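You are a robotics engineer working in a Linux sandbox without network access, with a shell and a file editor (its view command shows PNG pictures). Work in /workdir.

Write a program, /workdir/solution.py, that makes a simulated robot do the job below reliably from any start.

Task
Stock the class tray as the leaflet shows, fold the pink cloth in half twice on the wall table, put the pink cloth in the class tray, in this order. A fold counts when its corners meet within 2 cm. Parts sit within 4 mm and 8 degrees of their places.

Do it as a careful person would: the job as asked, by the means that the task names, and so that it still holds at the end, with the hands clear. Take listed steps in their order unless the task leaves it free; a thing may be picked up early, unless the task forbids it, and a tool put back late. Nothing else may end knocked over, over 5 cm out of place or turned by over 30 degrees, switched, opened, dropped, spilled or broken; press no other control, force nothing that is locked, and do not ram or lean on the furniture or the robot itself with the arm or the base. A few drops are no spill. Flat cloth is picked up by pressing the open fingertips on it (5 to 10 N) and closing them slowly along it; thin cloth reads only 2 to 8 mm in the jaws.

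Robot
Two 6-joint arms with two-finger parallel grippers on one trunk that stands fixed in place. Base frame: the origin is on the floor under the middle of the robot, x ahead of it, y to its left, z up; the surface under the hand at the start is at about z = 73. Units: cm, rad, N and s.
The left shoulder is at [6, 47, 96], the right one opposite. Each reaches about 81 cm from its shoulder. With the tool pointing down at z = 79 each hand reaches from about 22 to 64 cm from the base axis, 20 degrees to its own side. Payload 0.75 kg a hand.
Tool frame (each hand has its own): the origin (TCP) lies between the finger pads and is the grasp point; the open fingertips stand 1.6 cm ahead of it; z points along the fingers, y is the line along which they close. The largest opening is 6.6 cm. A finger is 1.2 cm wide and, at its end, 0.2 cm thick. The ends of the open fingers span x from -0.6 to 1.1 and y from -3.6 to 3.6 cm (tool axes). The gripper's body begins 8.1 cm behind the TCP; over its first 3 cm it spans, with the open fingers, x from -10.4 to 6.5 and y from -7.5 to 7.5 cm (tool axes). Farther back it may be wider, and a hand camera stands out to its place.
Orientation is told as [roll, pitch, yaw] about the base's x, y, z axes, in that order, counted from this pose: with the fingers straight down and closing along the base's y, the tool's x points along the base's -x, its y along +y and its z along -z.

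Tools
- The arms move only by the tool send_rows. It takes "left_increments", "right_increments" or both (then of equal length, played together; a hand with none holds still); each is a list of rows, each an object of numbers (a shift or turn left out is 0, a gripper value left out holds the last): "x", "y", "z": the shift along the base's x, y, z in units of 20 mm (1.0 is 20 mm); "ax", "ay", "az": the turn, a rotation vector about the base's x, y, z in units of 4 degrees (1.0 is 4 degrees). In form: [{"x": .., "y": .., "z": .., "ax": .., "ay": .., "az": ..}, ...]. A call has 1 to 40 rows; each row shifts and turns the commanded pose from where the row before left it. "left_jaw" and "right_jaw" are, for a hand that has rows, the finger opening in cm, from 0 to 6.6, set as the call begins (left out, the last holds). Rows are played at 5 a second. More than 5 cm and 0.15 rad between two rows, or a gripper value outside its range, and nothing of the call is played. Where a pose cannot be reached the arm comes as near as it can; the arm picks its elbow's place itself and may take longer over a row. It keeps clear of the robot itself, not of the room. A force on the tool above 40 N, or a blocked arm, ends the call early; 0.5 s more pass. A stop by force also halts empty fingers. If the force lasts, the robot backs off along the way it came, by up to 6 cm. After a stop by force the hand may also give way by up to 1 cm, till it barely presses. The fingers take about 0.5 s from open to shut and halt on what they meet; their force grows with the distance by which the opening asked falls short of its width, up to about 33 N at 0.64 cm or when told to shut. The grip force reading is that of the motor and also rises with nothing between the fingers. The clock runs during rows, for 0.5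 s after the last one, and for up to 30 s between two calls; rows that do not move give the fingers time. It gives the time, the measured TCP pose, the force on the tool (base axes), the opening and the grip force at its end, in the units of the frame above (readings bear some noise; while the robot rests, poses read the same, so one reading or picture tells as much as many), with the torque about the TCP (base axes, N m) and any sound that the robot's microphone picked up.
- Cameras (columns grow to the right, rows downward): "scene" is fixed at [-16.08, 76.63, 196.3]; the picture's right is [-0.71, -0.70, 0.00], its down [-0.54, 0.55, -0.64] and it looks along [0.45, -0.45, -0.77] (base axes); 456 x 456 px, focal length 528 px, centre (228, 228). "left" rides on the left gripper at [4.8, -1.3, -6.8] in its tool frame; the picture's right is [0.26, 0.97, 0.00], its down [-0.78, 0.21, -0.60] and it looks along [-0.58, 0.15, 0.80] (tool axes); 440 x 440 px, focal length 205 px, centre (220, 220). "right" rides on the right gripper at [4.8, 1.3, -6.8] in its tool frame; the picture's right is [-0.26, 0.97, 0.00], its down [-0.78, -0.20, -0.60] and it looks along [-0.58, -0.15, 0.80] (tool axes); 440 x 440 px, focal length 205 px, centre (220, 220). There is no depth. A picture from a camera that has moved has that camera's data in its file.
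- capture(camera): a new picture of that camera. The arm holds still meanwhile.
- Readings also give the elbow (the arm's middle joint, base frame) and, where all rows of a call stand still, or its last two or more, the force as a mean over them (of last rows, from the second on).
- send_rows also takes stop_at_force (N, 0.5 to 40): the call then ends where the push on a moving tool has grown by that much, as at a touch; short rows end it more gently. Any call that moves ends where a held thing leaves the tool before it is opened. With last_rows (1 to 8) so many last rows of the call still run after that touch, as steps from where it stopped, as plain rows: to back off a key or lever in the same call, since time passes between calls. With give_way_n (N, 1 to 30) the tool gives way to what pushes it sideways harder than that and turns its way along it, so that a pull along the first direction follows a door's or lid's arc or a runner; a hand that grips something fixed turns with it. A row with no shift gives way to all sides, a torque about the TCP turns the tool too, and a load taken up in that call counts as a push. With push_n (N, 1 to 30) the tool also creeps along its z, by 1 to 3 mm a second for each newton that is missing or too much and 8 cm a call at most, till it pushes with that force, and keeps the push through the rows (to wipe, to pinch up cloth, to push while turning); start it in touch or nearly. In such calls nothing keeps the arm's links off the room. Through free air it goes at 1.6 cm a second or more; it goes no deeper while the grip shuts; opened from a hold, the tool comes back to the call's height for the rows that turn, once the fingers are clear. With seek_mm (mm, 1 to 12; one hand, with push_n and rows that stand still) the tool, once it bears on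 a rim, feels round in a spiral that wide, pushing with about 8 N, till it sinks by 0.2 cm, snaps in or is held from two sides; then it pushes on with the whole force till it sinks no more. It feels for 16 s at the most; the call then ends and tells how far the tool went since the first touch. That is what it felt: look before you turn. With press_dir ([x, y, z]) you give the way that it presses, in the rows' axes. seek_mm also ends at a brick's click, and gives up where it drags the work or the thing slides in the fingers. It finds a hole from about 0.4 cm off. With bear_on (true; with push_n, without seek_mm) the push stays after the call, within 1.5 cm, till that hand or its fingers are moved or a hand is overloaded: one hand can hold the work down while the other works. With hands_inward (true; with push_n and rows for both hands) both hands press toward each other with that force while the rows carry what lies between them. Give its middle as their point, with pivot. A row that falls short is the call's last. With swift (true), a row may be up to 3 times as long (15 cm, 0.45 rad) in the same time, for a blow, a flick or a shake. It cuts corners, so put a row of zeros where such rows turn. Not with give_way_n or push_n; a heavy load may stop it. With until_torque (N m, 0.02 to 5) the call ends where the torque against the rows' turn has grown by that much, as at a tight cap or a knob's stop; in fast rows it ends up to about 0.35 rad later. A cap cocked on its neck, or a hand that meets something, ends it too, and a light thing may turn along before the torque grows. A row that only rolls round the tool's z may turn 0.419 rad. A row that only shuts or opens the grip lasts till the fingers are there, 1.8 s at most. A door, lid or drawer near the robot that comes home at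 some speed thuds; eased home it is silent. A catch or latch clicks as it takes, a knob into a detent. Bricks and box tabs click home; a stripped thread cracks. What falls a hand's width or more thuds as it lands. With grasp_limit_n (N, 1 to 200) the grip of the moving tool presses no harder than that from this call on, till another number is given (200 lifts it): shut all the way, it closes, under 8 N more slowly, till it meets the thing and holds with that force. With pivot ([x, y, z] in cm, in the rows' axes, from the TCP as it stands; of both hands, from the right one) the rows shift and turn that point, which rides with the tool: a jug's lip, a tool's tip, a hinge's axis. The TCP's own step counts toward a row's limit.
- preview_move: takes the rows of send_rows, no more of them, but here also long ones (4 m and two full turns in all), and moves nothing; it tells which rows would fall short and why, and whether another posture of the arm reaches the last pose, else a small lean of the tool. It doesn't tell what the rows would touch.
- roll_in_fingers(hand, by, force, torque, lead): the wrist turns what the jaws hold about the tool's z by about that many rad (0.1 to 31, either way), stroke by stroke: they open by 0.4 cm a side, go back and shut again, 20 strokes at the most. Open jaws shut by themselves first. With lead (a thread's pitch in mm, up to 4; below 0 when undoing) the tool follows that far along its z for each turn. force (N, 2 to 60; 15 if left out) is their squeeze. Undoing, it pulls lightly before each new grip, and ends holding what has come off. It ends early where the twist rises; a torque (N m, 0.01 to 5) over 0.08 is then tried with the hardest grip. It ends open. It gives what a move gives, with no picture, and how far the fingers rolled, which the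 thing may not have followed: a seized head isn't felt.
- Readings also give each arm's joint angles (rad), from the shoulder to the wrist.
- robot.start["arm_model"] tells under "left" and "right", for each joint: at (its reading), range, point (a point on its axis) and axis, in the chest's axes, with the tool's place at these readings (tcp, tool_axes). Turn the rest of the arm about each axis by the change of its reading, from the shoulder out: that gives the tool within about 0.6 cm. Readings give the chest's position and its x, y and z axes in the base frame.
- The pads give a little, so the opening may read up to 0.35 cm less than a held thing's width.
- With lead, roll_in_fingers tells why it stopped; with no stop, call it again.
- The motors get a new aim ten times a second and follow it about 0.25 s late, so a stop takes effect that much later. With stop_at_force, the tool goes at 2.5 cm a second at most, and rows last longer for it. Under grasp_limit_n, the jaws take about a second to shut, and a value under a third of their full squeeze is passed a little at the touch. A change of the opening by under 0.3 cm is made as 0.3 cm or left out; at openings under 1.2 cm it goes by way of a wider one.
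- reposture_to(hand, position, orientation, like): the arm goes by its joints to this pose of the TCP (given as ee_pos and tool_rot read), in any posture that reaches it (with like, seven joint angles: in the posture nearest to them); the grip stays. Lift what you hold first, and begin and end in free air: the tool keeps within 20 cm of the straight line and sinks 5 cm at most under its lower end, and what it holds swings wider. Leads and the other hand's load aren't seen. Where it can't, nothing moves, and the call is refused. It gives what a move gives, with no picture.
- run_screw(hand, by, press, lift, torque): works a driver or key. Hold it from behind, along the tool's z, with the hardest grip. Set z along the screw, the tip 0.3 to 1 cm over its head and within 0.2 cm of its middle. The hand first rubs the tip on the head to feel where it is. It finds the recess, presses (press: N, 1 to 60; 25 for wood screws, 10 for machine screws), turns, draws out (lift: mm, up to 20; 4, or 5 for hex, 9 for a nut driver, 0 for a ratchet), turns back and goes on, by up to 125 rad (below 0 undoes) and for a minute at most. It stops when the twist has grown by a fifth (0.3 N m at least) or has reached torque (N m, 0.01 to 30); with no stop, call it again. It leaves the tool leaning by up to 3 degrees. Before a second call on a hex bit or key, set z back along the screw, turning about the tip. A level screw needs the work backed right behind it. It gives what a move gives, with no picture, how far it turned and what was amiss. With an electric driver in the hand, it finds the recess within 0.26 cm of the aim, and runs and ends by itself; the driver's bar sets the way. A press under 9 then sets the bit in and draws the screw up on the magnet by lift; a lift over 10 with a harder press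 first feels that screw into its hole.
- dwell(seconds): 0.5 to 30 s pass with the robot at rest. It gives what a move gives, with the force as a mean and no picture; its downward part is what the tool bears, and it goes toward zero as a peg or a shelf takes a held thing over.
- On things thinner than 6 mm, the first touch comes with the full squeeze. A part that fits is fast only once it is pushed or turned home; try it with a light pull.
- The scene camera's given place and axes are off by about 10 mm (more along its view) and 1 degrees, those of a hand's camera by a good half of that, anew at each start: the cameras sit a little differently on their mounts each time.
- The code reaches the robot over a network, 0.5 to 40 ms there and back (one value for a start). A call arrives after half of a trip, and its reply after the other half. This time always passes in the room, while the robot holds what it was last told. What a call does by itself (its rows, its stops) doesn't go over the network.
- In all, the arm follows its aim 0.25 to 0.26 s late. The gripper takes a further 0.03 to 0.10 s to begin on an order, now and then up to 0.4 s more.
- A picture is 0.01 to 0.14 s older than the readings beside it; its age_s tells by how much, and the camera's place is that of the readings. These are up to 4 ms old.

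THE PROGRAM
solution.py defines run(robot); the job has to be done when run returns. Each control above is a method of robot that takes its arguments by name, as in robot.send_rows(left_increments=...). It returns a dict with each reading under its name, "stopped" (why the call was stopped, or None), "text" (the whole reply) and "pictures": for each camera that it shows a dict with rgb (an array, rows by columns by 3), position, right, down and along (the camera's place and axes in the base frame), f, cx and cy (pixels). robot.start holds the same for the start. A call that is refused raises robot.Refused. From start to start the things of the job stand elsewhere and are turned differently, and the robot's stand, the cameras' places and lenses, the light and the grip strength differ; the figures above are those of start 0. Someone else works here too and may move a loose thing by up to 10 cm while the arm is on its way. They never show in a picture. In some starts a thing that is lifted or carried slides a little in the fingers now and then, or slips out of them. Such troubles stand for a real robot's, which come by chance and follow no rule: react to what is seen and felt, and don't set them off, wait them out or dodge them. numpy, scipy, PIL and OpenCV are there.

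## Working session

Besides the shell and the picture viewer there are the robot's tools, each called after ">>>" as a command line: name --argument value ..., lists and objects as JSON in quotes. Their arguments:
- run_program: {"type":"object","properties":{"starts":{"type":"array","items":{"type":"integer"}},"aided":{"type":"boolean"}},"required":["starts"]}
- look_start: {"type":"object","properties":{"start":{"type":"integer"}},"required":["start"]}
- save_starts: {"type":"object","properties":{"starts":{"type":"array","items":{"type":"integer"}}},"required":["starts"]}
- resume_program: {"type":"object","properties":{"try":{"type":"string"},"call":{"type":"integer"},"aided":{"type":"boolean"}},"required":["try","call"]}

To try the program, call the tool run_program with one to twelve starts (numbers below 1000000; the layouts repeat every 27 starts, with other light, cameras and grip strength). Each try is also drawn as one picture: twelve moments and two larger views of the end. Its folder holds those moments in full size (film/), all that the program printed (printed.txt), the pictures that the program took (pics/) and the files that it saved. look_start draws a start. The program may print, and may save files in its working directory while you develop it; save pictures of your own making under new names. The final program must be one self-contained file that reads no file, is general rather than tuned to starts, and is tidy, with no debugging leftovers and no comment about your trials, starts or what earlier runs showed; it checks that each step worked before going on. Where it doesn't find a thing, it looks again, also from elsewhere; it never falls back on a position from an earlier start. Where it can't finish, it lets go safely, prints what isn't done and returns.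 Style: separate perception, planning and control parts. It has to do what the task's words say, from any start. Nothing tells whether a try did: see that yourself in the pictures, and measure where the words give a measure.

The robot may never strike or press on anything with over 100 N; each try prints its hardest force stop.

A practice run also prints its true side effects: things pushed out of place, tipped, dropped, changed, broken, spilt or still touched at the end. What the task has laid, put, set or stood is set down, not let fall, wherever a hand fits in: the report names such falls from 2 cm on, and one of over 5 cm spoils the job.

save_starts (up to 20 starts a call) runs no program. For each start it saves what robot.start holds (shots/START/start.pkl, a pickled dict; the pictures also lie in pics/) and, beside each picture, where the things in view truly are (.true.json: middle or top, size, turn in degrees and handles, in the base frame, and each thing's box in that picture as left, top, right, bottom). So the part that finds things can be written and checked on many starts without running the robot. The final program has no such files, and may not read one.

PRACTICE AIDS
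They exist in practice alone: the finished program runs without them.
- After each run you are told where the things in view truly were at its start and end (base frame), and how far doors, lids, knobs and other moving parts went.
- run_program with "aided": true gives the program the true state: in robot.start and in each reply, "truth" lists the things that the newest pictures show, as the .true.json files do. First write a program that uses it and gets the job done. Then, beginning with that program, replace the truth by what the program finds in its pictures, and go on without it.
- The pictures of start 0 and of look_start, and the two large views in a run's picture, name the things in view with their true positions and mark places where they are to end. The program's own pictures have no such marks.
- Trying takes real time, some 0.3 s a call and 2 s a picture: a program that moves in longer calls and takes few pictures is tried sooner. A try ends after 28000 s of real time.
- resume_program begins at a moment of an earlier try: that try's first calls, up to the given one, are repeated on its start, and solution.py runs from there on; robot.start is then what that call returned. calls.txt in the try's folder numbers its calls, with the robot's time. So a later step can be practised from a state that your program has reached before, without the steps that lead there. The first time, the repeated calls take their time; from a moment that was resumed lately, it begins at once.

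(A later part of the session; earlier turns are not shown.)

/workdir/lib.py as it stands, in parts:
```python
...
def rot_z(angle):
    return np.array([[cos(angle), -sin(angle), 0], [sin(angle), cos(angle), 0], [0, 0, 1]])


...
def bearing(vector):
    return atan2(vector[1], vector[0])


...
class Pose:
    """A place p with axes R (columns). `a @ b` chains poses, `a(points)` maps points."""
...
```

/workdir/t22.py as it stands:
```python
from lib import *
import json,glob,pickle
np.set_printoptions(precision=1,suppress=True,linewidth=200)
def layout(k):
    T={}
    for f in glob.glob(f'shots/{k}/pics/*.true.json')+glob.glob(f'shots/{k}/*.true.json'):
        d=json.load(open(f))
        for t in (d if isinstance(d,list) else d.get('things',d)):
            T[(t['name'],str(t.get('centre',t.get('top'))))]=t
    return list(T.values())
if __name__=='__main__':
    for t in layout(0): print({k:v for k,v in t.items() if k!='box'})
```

View /workdir/start0/pics/000_scene.png

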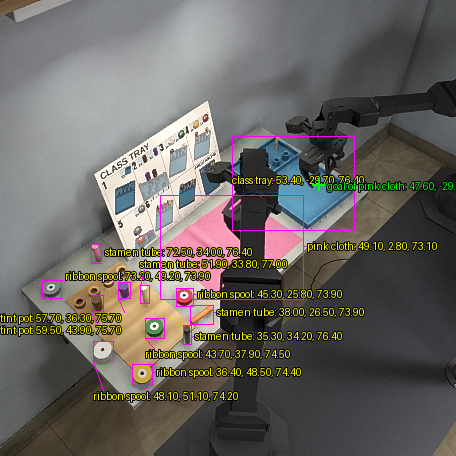

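View /workdir/v/m.png

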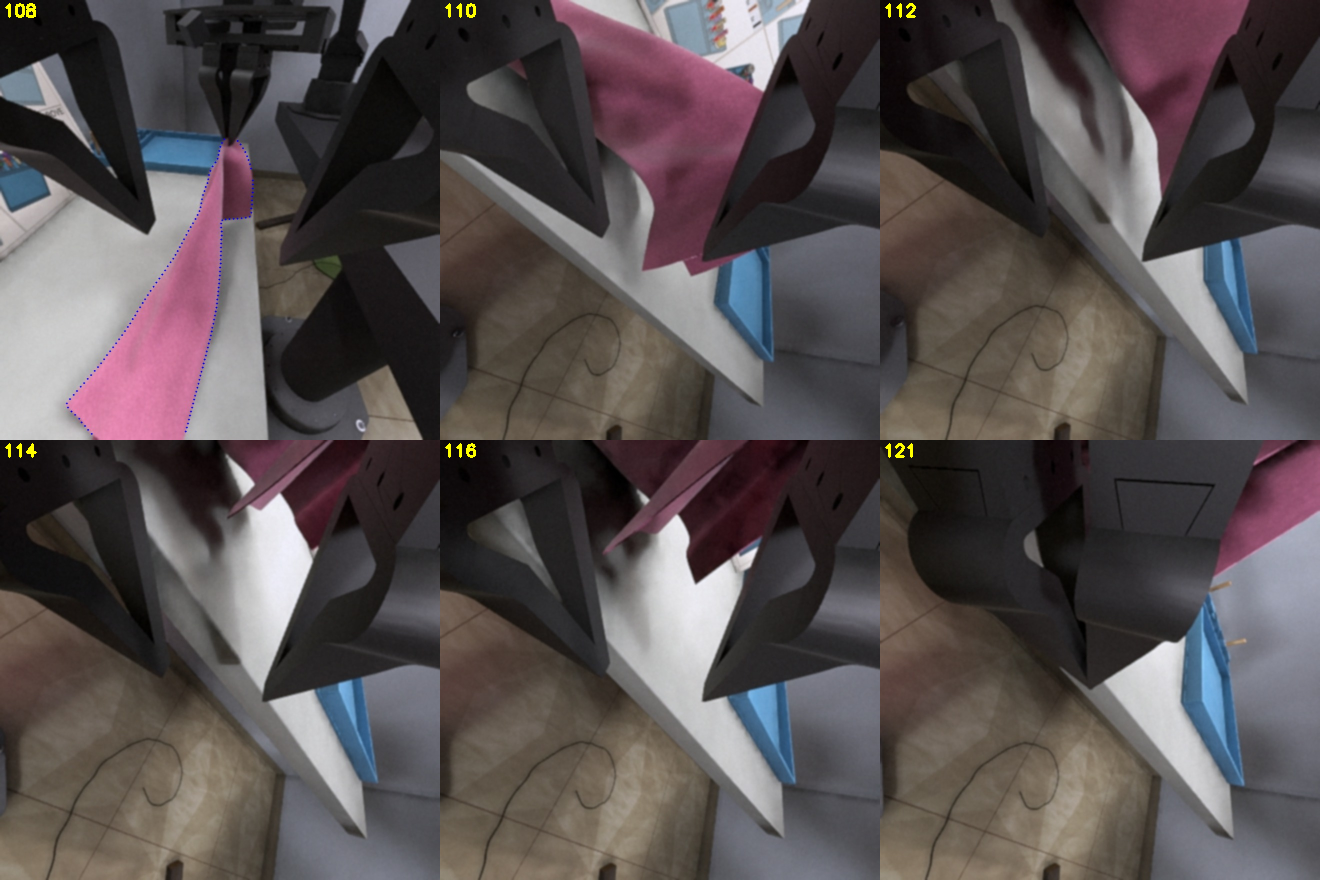

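```bash
cd /workdir; sed -n 135,250p src/h_plan.py; cat > t34.py <<'E'
from t22 import *
for k in range(27):
    T=layout(k);g=lambda n:[t for t in T if n in t['name']]
    tb=g('wall table')[0];c=g('cloth')[0];tr=[t for t in g('class tray') if 'centre' in t][0]
    o=np.array(c['own_corners'])
    P=Pose([*tr['centre'][:2],73],rot_z(radians(tr['yaw']+90)));q=P([[u,v,0] for u in(-17.5,17.5) for v in(-11.45,11.45)]);q=q[np.argsort(-q[:,1])[:2]];q=q[np.argsort(q[:,0])]
    print(k,'xf',tb['top'][0]-23.75,'ty',tb['top'][1],'cloth',o[:,:2].ravel(),'rim',q[:,:2].ravel(),[ (t['name'][:8],t.get('centre',t.get('top')),t.get('size')) for t in T if 'leaf' in t['name'] or 'board' in t['name']][:2])
E
python t34.py
```

```text
                moves.append(Move(cost + crowding_cost(gap) + 0.8 * (2.1 - spare) + 0.5 * rise, lifted, opening))
    return best_move(moves)


def holding_poses(held, goal):
    """Tool poses that bring a held part (given in the tool's frame) to the goal."""
    frame = axis_frame(held.axis)
    if not goal.upright:
        side = unit(np.cross(held.axis, np.cross([0, 1, 0], held.axis)))
        frame = np.c_[np.cross(side, held.axis), side, held.axis]
    return [Pose(goal.centre - spin @ frame.T @ held.centre, spin @ frame.T) for spin in spins(goal)]


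def plan_release(kinematics, room, held, goals, heights=(0.0,), present=None):
    """The best pose for letting go at one of the goals (cost, part); the part may be let go a little high."""
    obstacles, moves = room.obstacles(held), []
    floors = [Box(floor.pose.shifted(-0.25 * UP), -floor.half, floor.half) for floor in room.floors()]
    for goal_cost, goal in goals:
        for pose in holding_poses(held, goal):
            cost = goal_cost + posture_cost(kinematics, pose)
            if present and norm(present.p - pose.p) < 12:
                cost += min(10 * present.gap(pose)[1], 2.0)
            for height, spare in product(heights, (2.1, 0.8)) if cost < np.inf else ():
                opening, raised = min(2 * held.kind.radius + spare, 6.6), pose.shifted(height * UP)
                gap = clearance(raised, opening, obstacles, floors)
                fall_cost = 2 * height + 40 * (height > 2)
                moves.append(Move(cost + crowding_cost(gap) + fall_cost + 0.3 * (2.1 - spare), raised, opening))
    return best_move(moves)


def mouth_of(part):
    """Where the part's foot enters its cup or meets its peg, in the tray's frame."""
    return np.r_[part.place[:2], MOUTHS[part.kind]]


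def release_heights(part):
    return (0.0, 0.6, 1.2, 1.7, 2.4) if part.kind is SPOOL else (0.0,)


def plan_carry(kinematics, room, part, goals, heights=(0.0,)):
    """The grasp that suits both where the part is and where it is to go."""
    moves = []
    for pitch in np.radians(np.arange(-20, 51, 5) if part.upright else np.arange(40, 141, 10)):
        grasp = plan_grasp(kinematics, room, part, pitch)
        cost = grasp.cost + 3 * (pitch - BEST_PITCH[part.kind]) ** 2 * part.upright
        if cost < best_move(moves).cost:
            release = plan_release(kinematics, room, part.moved(grasp.pose.inverse()), goals, heights)
            moves.append(grasp._replace(cost=cost + release.cost))
    return best_move(moves)


def relay_spot(room, shoulders, part):
    """A smooth, free spot on the cloth that both hands reach."""
    points, creases = room.spots
    span = np.max([norm((points - shoulder)[:, :2], axis=1) for shoulder in shoulders], 0)
    room_round = distances(room.obstacles(part), points + UP)
    return points[np.argmin(span + 500 * creases + 3 * np.maximum(7 - room_round, 0))]


def bare_spot(room):
    """Where both hands reach the bare strip between the table's front edge and the cloth, and its width there."""
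    near_edge, ys = room.cloth[[0, 3]], np.arange(-8.0, 5.0)
    widths = np.minimum(np.interp(ys, near_edge[:, 1], near_edge[:, 0]) - room.low[0], 9.0)
    best = np.argmax(np.minimum(widths, 7.0) - 0.03 * abs(ys + 2))
    return np.array([room.low[0] + widths[best] / 2 + 0.1, ys[best], TABLE_Z]), widths[best]


def relay_goals(part, spot):
    """Standing on the spot, or else lying there, best with the cap toward the robot."""
    goals = [(0.0, replace(part, centre=spot + part.kind.half * UP, axis=UP))]
    if not part.upright:
        goals += [(10 + 2 * turn ** 2, replace(part, centre=spot + part.kind.radius * UP, axis=heading(pi + turn)))
                  for turn in np.radians(np.arange(-180, 180, 20))]
    return goals


def looks_round(kinematics, room, point):
    """Poses from which the hand's camera sees the surroundings of a point from several sides."""
    away, poses = (point - kinematics.shoulder) * [1, 1, 0], []
    for short, aside in ((5, -8), (5, 8), (15, 5), (15, -5)):
        azimuth = bearing(away) + aside / norm(away)
        for span in np.clip(norm(away) - short, 28, 60) - np.arange(0, 20, 3):
            lean = radians(np.interp(span, (50, 60), (-12, 15)))
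            pose = Pose(kinematics.shoulder + span * heading(azimuth) - 4 * UP, tool_axes(azimuth, lean))
            if kinematics.reaches(pose) and clearance(pose, 6.6, room.obstacles()) > 1.5:
                poses.append(pose)
                break
    return poses


def raised(pose, load=None):
    """The pose, lifted until the hand and its load are above all that stands on the table."""
    points = hand_points(6.6) if load is None else np.vstack([hand_points(6.6), load.hull()])
    return pose.shifted(max(TRAVEL_Z - pose(points)[:, 2].min(), 0) * UP)


def plan_route(kinematics, room, start, goal, load=None):
    """Poses from above the start to above the goal, swung by the joints and drawn in where needed."""
    ends = [raised(start, load), raised(goal, load)]
    first, last = (kinematics.inverse(pose) for pose in ends)
    count = max(2, ceil(abs(last - first).max() / 0.15))
    obstacles, routes = room.obstacles(load), []
    for inward in (0, 5, 10, 16):
        route = []
        for share in np.arange(1, count) / count:
            pose = kinematics.forward(first + share * (last - first))
            pull = inward * min(1, 3 * share, 3 - 3 * share) * unit((kinematics.shoulder - pose.p) * [1, 1, 0])
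            route.append(raised(pose.shifted(pull), load))
        routes.append((min(min(clearance(pose, 6.6, obstacles) for pose in route), 1.0) - 0.01 * inward, route))
    return [ends[0], *max(routes, key=lambda route: route[0])[1], ends[1]]


0 xf 32.25 ty 5.0 cloth [ 35.4  19.5  35.  -13.7  62.6 -13.5  63.2  18.7] rim [ 36.5 -17.3  71.5 -19.2] []
1 xf 32.25 ty 5.0 cloth [ 36.9  19.6  38.5 -13.7  66.3 -11.8  64.8  20.3] rim [ 40.4 -20.   75.4 -18.7] [('parts bo', [52.2, 39.5, 74.1], [19.0, 31.0, 2.2])]
2 xf 32.25 ty 10.0 cloth [35.8 25.7 33.9 -7.5 61.6 -8.4 63.6 23.6] rim [ 38.9 -14.1  73.9 -12.2] []
3 xf 27.35 ty 5.0 cloth [ 30.   19.   33.2 -14.1  60.7 -10.8  57.8  21.2] rim [ 34.4 -20.1  69.4 -20.1] [('parts bo', [46.7, 38.9, 74.1], [19.0, 31.0, 2.2])]
4 xf 32.25 ty 5.0 cloth [34.5 24.7 34.1 -8.5 61.8 -8.3 62.3 23.9] rim [ 37.4 -18.7  72.4 -18. ] []Traceback (most recent call last):
  File "/workdir/t34.py", line 4, in <module>
    tb=g('wall table')[0];c=g('cloth')[0];tr=[t for t in g('class tray') if 'centre' in t][0]
       ~~~~~~~~~~~~~~~^^^
IndexError: list index out of range
```

```bash
cd /workdir; cat > t34.py <<'E'
from t22 import *
for k in range(27):
    T=layout(k);g=lambda n:[t for t in T if n in t['name']]
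    s=str(k)
    if g('wall table'): tb=g('wall table')[0];s+=f" xf {tb['top'][0]-23.75:.1f} ty {tb['top'][1]}"
    if g('cloth') : o=np.array(g('cloth')[0]['own_corners']);s+=f" cloth {o[:,:2].mean(0)} yaw {degrees(bearing(o[0]-o[1]))-90:.0f}"
    tr=[t for t in g('class tray') if 'centre' in t]
    if tr:
        tr=tr[0];P=Pose([*tr['centre'][:2],73],rot_z(radians(tr['yaw']+90)));q=P([[u,v,0] for u in(-17.5,17.5) for v in(-11.45,11.45)]);q=q[np.argsort(-q[:,1])[:2]];q=q[np.argsort(q[:,0])];s+=f" rim {q[:,:2].ravel()}"
    b=[t for t in g('board') if 'centre' in t]
    if b: s+=f" board {b[0]['centre'][:2]} {b[0].get('yaw')}"
    print(s)
E
python t34.py; grep -n "class Board" -A32 src/e_room.py; grep -n "def find_leaflet" -A25 src/e_room.py
```

```text
0 xf 32.2 ty 5.0 cloth [49.   2.8] yaw -1 rim [ 36.5 -17.3  71.5 -19.2]
1 xf 32.2 ty 5.0 cloth [51.6  3.6] yaw 3 rim [ 40.4 -20.   75.4 -18.7] board [52.2, 39.5] -90.0
2 xf 32.2 ty 10.0 cloth [48.7  8.3] yaw -3 rim [ 38.9 -14.1  73.9 -12.2]
3 xf 27.4 ty 5.0 cloth [45.4  3.8] yaw 6 rim [ 34.4 -20.1  69.4 -20.1] board [46.7, 38.9] -90.0
4 xf 32.2 ty 5.0 cloth [48.2  7.9] yaw -1 rim [ 37.4 -18.7  72.4 -18. ]
5 cloth [46.6 11.3] yaw 0 rim [ 39.9 -14.8  74.9 -12.9] board [52.2, 44.5] -90.0
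6 xf 27.2 ty 0.0 cloth [45.6  1.4] yaw -0 rim [ 35.5 -25.5  70.3 -21.9] board [47.2, 34.5] -90.0
7 xf 27.4 ty 10.0 cloth [42.4 10.3] yaw 1 rim [ 37.2 -14.9  72.2 -15.6] board [47.2, 44.5] -90.0
8 xf 27.2 ty 0.0 cloth [44.6 -2.9] yaw 3 rim [ 33.5 -23.2  68.5 -21.9] board [47.2, 34.5] -90.0
9 xf 32.4 ty 5.0 cloth [46.5  1.1] yaw -1 rim [ 37.8 -18.1  72.8 -17.4] board [52.2, 39.5] -90.0
10 cloth [50.5 -5.7] yaw -6 rim [ 39.5 -27.9  74.5 -27.9]
11 xf 27.4 ty 10.0 cloth [44.2  8.6] yaw 5 rim [ 32.2 -14.7  67.2 -15.4]
12 xf 27.2 ty 0.0 cloth [43.4 -0.2] yaw -1 rim [ 29.9 -25.3  64.9 -22.9] board [47.2, 34.5] -90.0
13 xf 27.2 ty 0.0 cloth [42.8 -2.9] yaw -1 rim [ 32.9 -22.6  67.9 -24.5] board [47.2, 34.5] -90.0
14 xf 32.2 ty 5.0 cloth [50.6  6.5] yaw -0 rim [ 36.5 -17.4  71.5 -17.4] board [52.2, 39.5] -90.0
15 cloth [49.6  2.7] yaw 6 rim [ 36.8 -18.2  71.8 -17.5] board [52.2, 39.5] -90.0
16 cloth [50.6  6.5] yaw -0 rim [ 36.1 -20.6  70.9 -17. ] board [52.2, 39.5] -90.0
17 xf 32.4 ty 5.0 cloth [49.   1.7] yaw 5 rim [ 36.3 -18.4  71.3 -16.5] board [52.2, 39.5] -90.0
18 xf 32.4 ty 5.0 cloth [48.1  2.9] yaw -3 rim [ 35.  -18.   70.  -18.7] board [52.2, 39.5] -90.0
19 xf 27.2 ty 10.0 cloth [41.9 11.3] yaw -2 rim [ 35.9 -15.6  70.9 -14.9] board [47.2, 44.5] -90.0
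20 cloth [48.6 -1.7] yaw -9 rim [ 36.3 -22.4  71.3 -24.3]
21 xf 27.2 ty 0.0 cloth [44.1  4. ] yaw 6 rim [ 30.  -22.7  65.  -24.6]
22 xf 27.4 ty 10.0 cloth [45.2  8.8] yaw -0 rim [ 37.9 -11.4  72.7 -14.4]
23 xf 32.4 ty 15.0 cloth [51.  11.4] yaw -1 rim [38.4 -8.9 73.4 -9.6] board [52.9, 49.6] -91.0
24 xf 32.2 ty 5.0 cloth [50.6  6.5] yaw -0 rim [ 43.3 -15.9  78.1 -18.9]
25 xf 27.2 ty -5.0 cloth [45.6 -3.6] yaw -0 rim [ 39.5 -25.9  74.1 -30.8] board [47.2, 29.5] -90.0
26 xf 32.4 ty 5.0 cloth [46.6  1.1] yaw 1 rim [ 43.1 -16.5  77.9 -19.5] board [52.2, 39.5] -90.0
36:class Board:
37-    """The wooden board with four rings at one end."""
38-
39-    SIZE = (31.0, 19.0)
40-    RINGS = np.array([(11.6, v, 0.0) for v in (-6.9, -2.3, 2.3, 6.9)])
41-
42-    def __init__(self, pose):
43-        self.pose = pose
44-
45-    def solids(self):
46-        length, width = np.array(self.SIZE) / 2
47-        return ([Box(self.pose, (-length, -width, -2), (length, width, BOARD_TOP))]
48-                + [Cylinder(ring, UP, 1.6, 0, 2.2) for ring in self.pose(self.RINGS)])
49-
50-
51-def find_board(views, low, high):
52-    top = TopView(views, low + [0, TABLE_WIDTH / 2, 0], high, TABLE_Z + BOARD_TOP)
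53-    wood = (top.tones[..., 1] > 0.1) & (top.tones[..., 1] < 0.5) & (top.tones[..., 2] < -0.2)
54-    pose, cover = find_rectangle(top, wood, Board.SIZE, np.radians(np.arange(-20, 21, 1.5)))
55-    if cover < 0.5:
56-        return None
57-    ends = [pose, pose.turned(pi * UP)]
58-    holes = [np.concatenate([view.sample(view.project(end(Board.RINGS + 2.0 * UP))).mean(1) for view in views]) for end in ends]
59-    return Board(ends[np.argmin(np.median(holes, 1))])
60-
61-
62-def find_leaflet(views, low, high):
63-    """A box round the leaning leaflet, from the line where its warm white sheet meets the table."""
64-    top = TopView(views, (high[0] - 22, low[1]), high, TABLE_Z)
65-    bright, red, blue = np.moveaxis(top.tones, -1, 0)
66-    paper = np.where((abs(red - 0.05) < 0.1) & (abs(blue) < 0.1) & (top.count > 0), bright + 3 * red, -9)
67-    foot = np.clip((np.roll(paper, -3, 0) - bright - 3 * np.clip(red, 0, 0.02)) / 0.2, 0, 1)
68-    foot[-20:] = 0
62:def find_leaflet(views, low, high):
63-    """A box round the leaning leaflet, from the line where its warm white sheet meets the table."""
64-    top = TopView(views, (high[0] - 22, low[1]), high, TABLE_Z)
65-    bright, red, blue = np.moveaxis(top.tones, -1, 0)
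66-    paper = np.where((abs(red - 0.05) < 0.1) & (abs(blue) < 0.1) & (top.count > 0), bright + 3 * red, -9)
67-    foot = np.clip((np.roll(paper, -3, 0) - bright - 3 * np.clip(red, 0, 0.02)) / 0.2, 0, 1)
68-    foot[-20:] = 0
69-    pose, cover = find_rectangle(top, foot, (0.5, LEAFLET_WIDTH), np.radians(np.arange(-10, 10.1, 0.5)))
70-    if cover < 0.3:
71-        return None
72-    half = LEAFLET_WIDTH / 2 + 1.0
73-    return Box(Pose(pose.p, pose.R @ rot_y(radians(15))), (-0.4, -half, 0), (12, half, 32))
74-
75-
76-class Tray:
77-    """The class tray; its axes are: toward the rack, left, up."""
78-
79-    LENGTH, WIDTH, FLOOR, RIM = 17.5, 11.45, 0.5, 2.05
80-    DIVIDER, COMPARTMENT = (5.48, 6.11, 2.22), -5.75
81-    PEGS, PEG_RADIUS, PEG_TOP = np.array([(13.54, 7.8, 0.0), (13.54, -7.8, 0.0)]), 0.41, 6.47
82-    CUPS = ([(np.array([14.03, v, 0]), 1.33, 1.72, 1.83) for v in (2.19, -2.19)]
83-            + [(np.array([8.26, v, 0]), 0.82, 1.21, 2.76) for v in (6.9, 2.3, -2.3, -6.9)])
84-    BRIGHT, BLUE, WOOD, ANY = range(4)
85-
86-    def __init__(self, pose, fit=0.0):
87-        self.pose, self.fit = pose, fit
```

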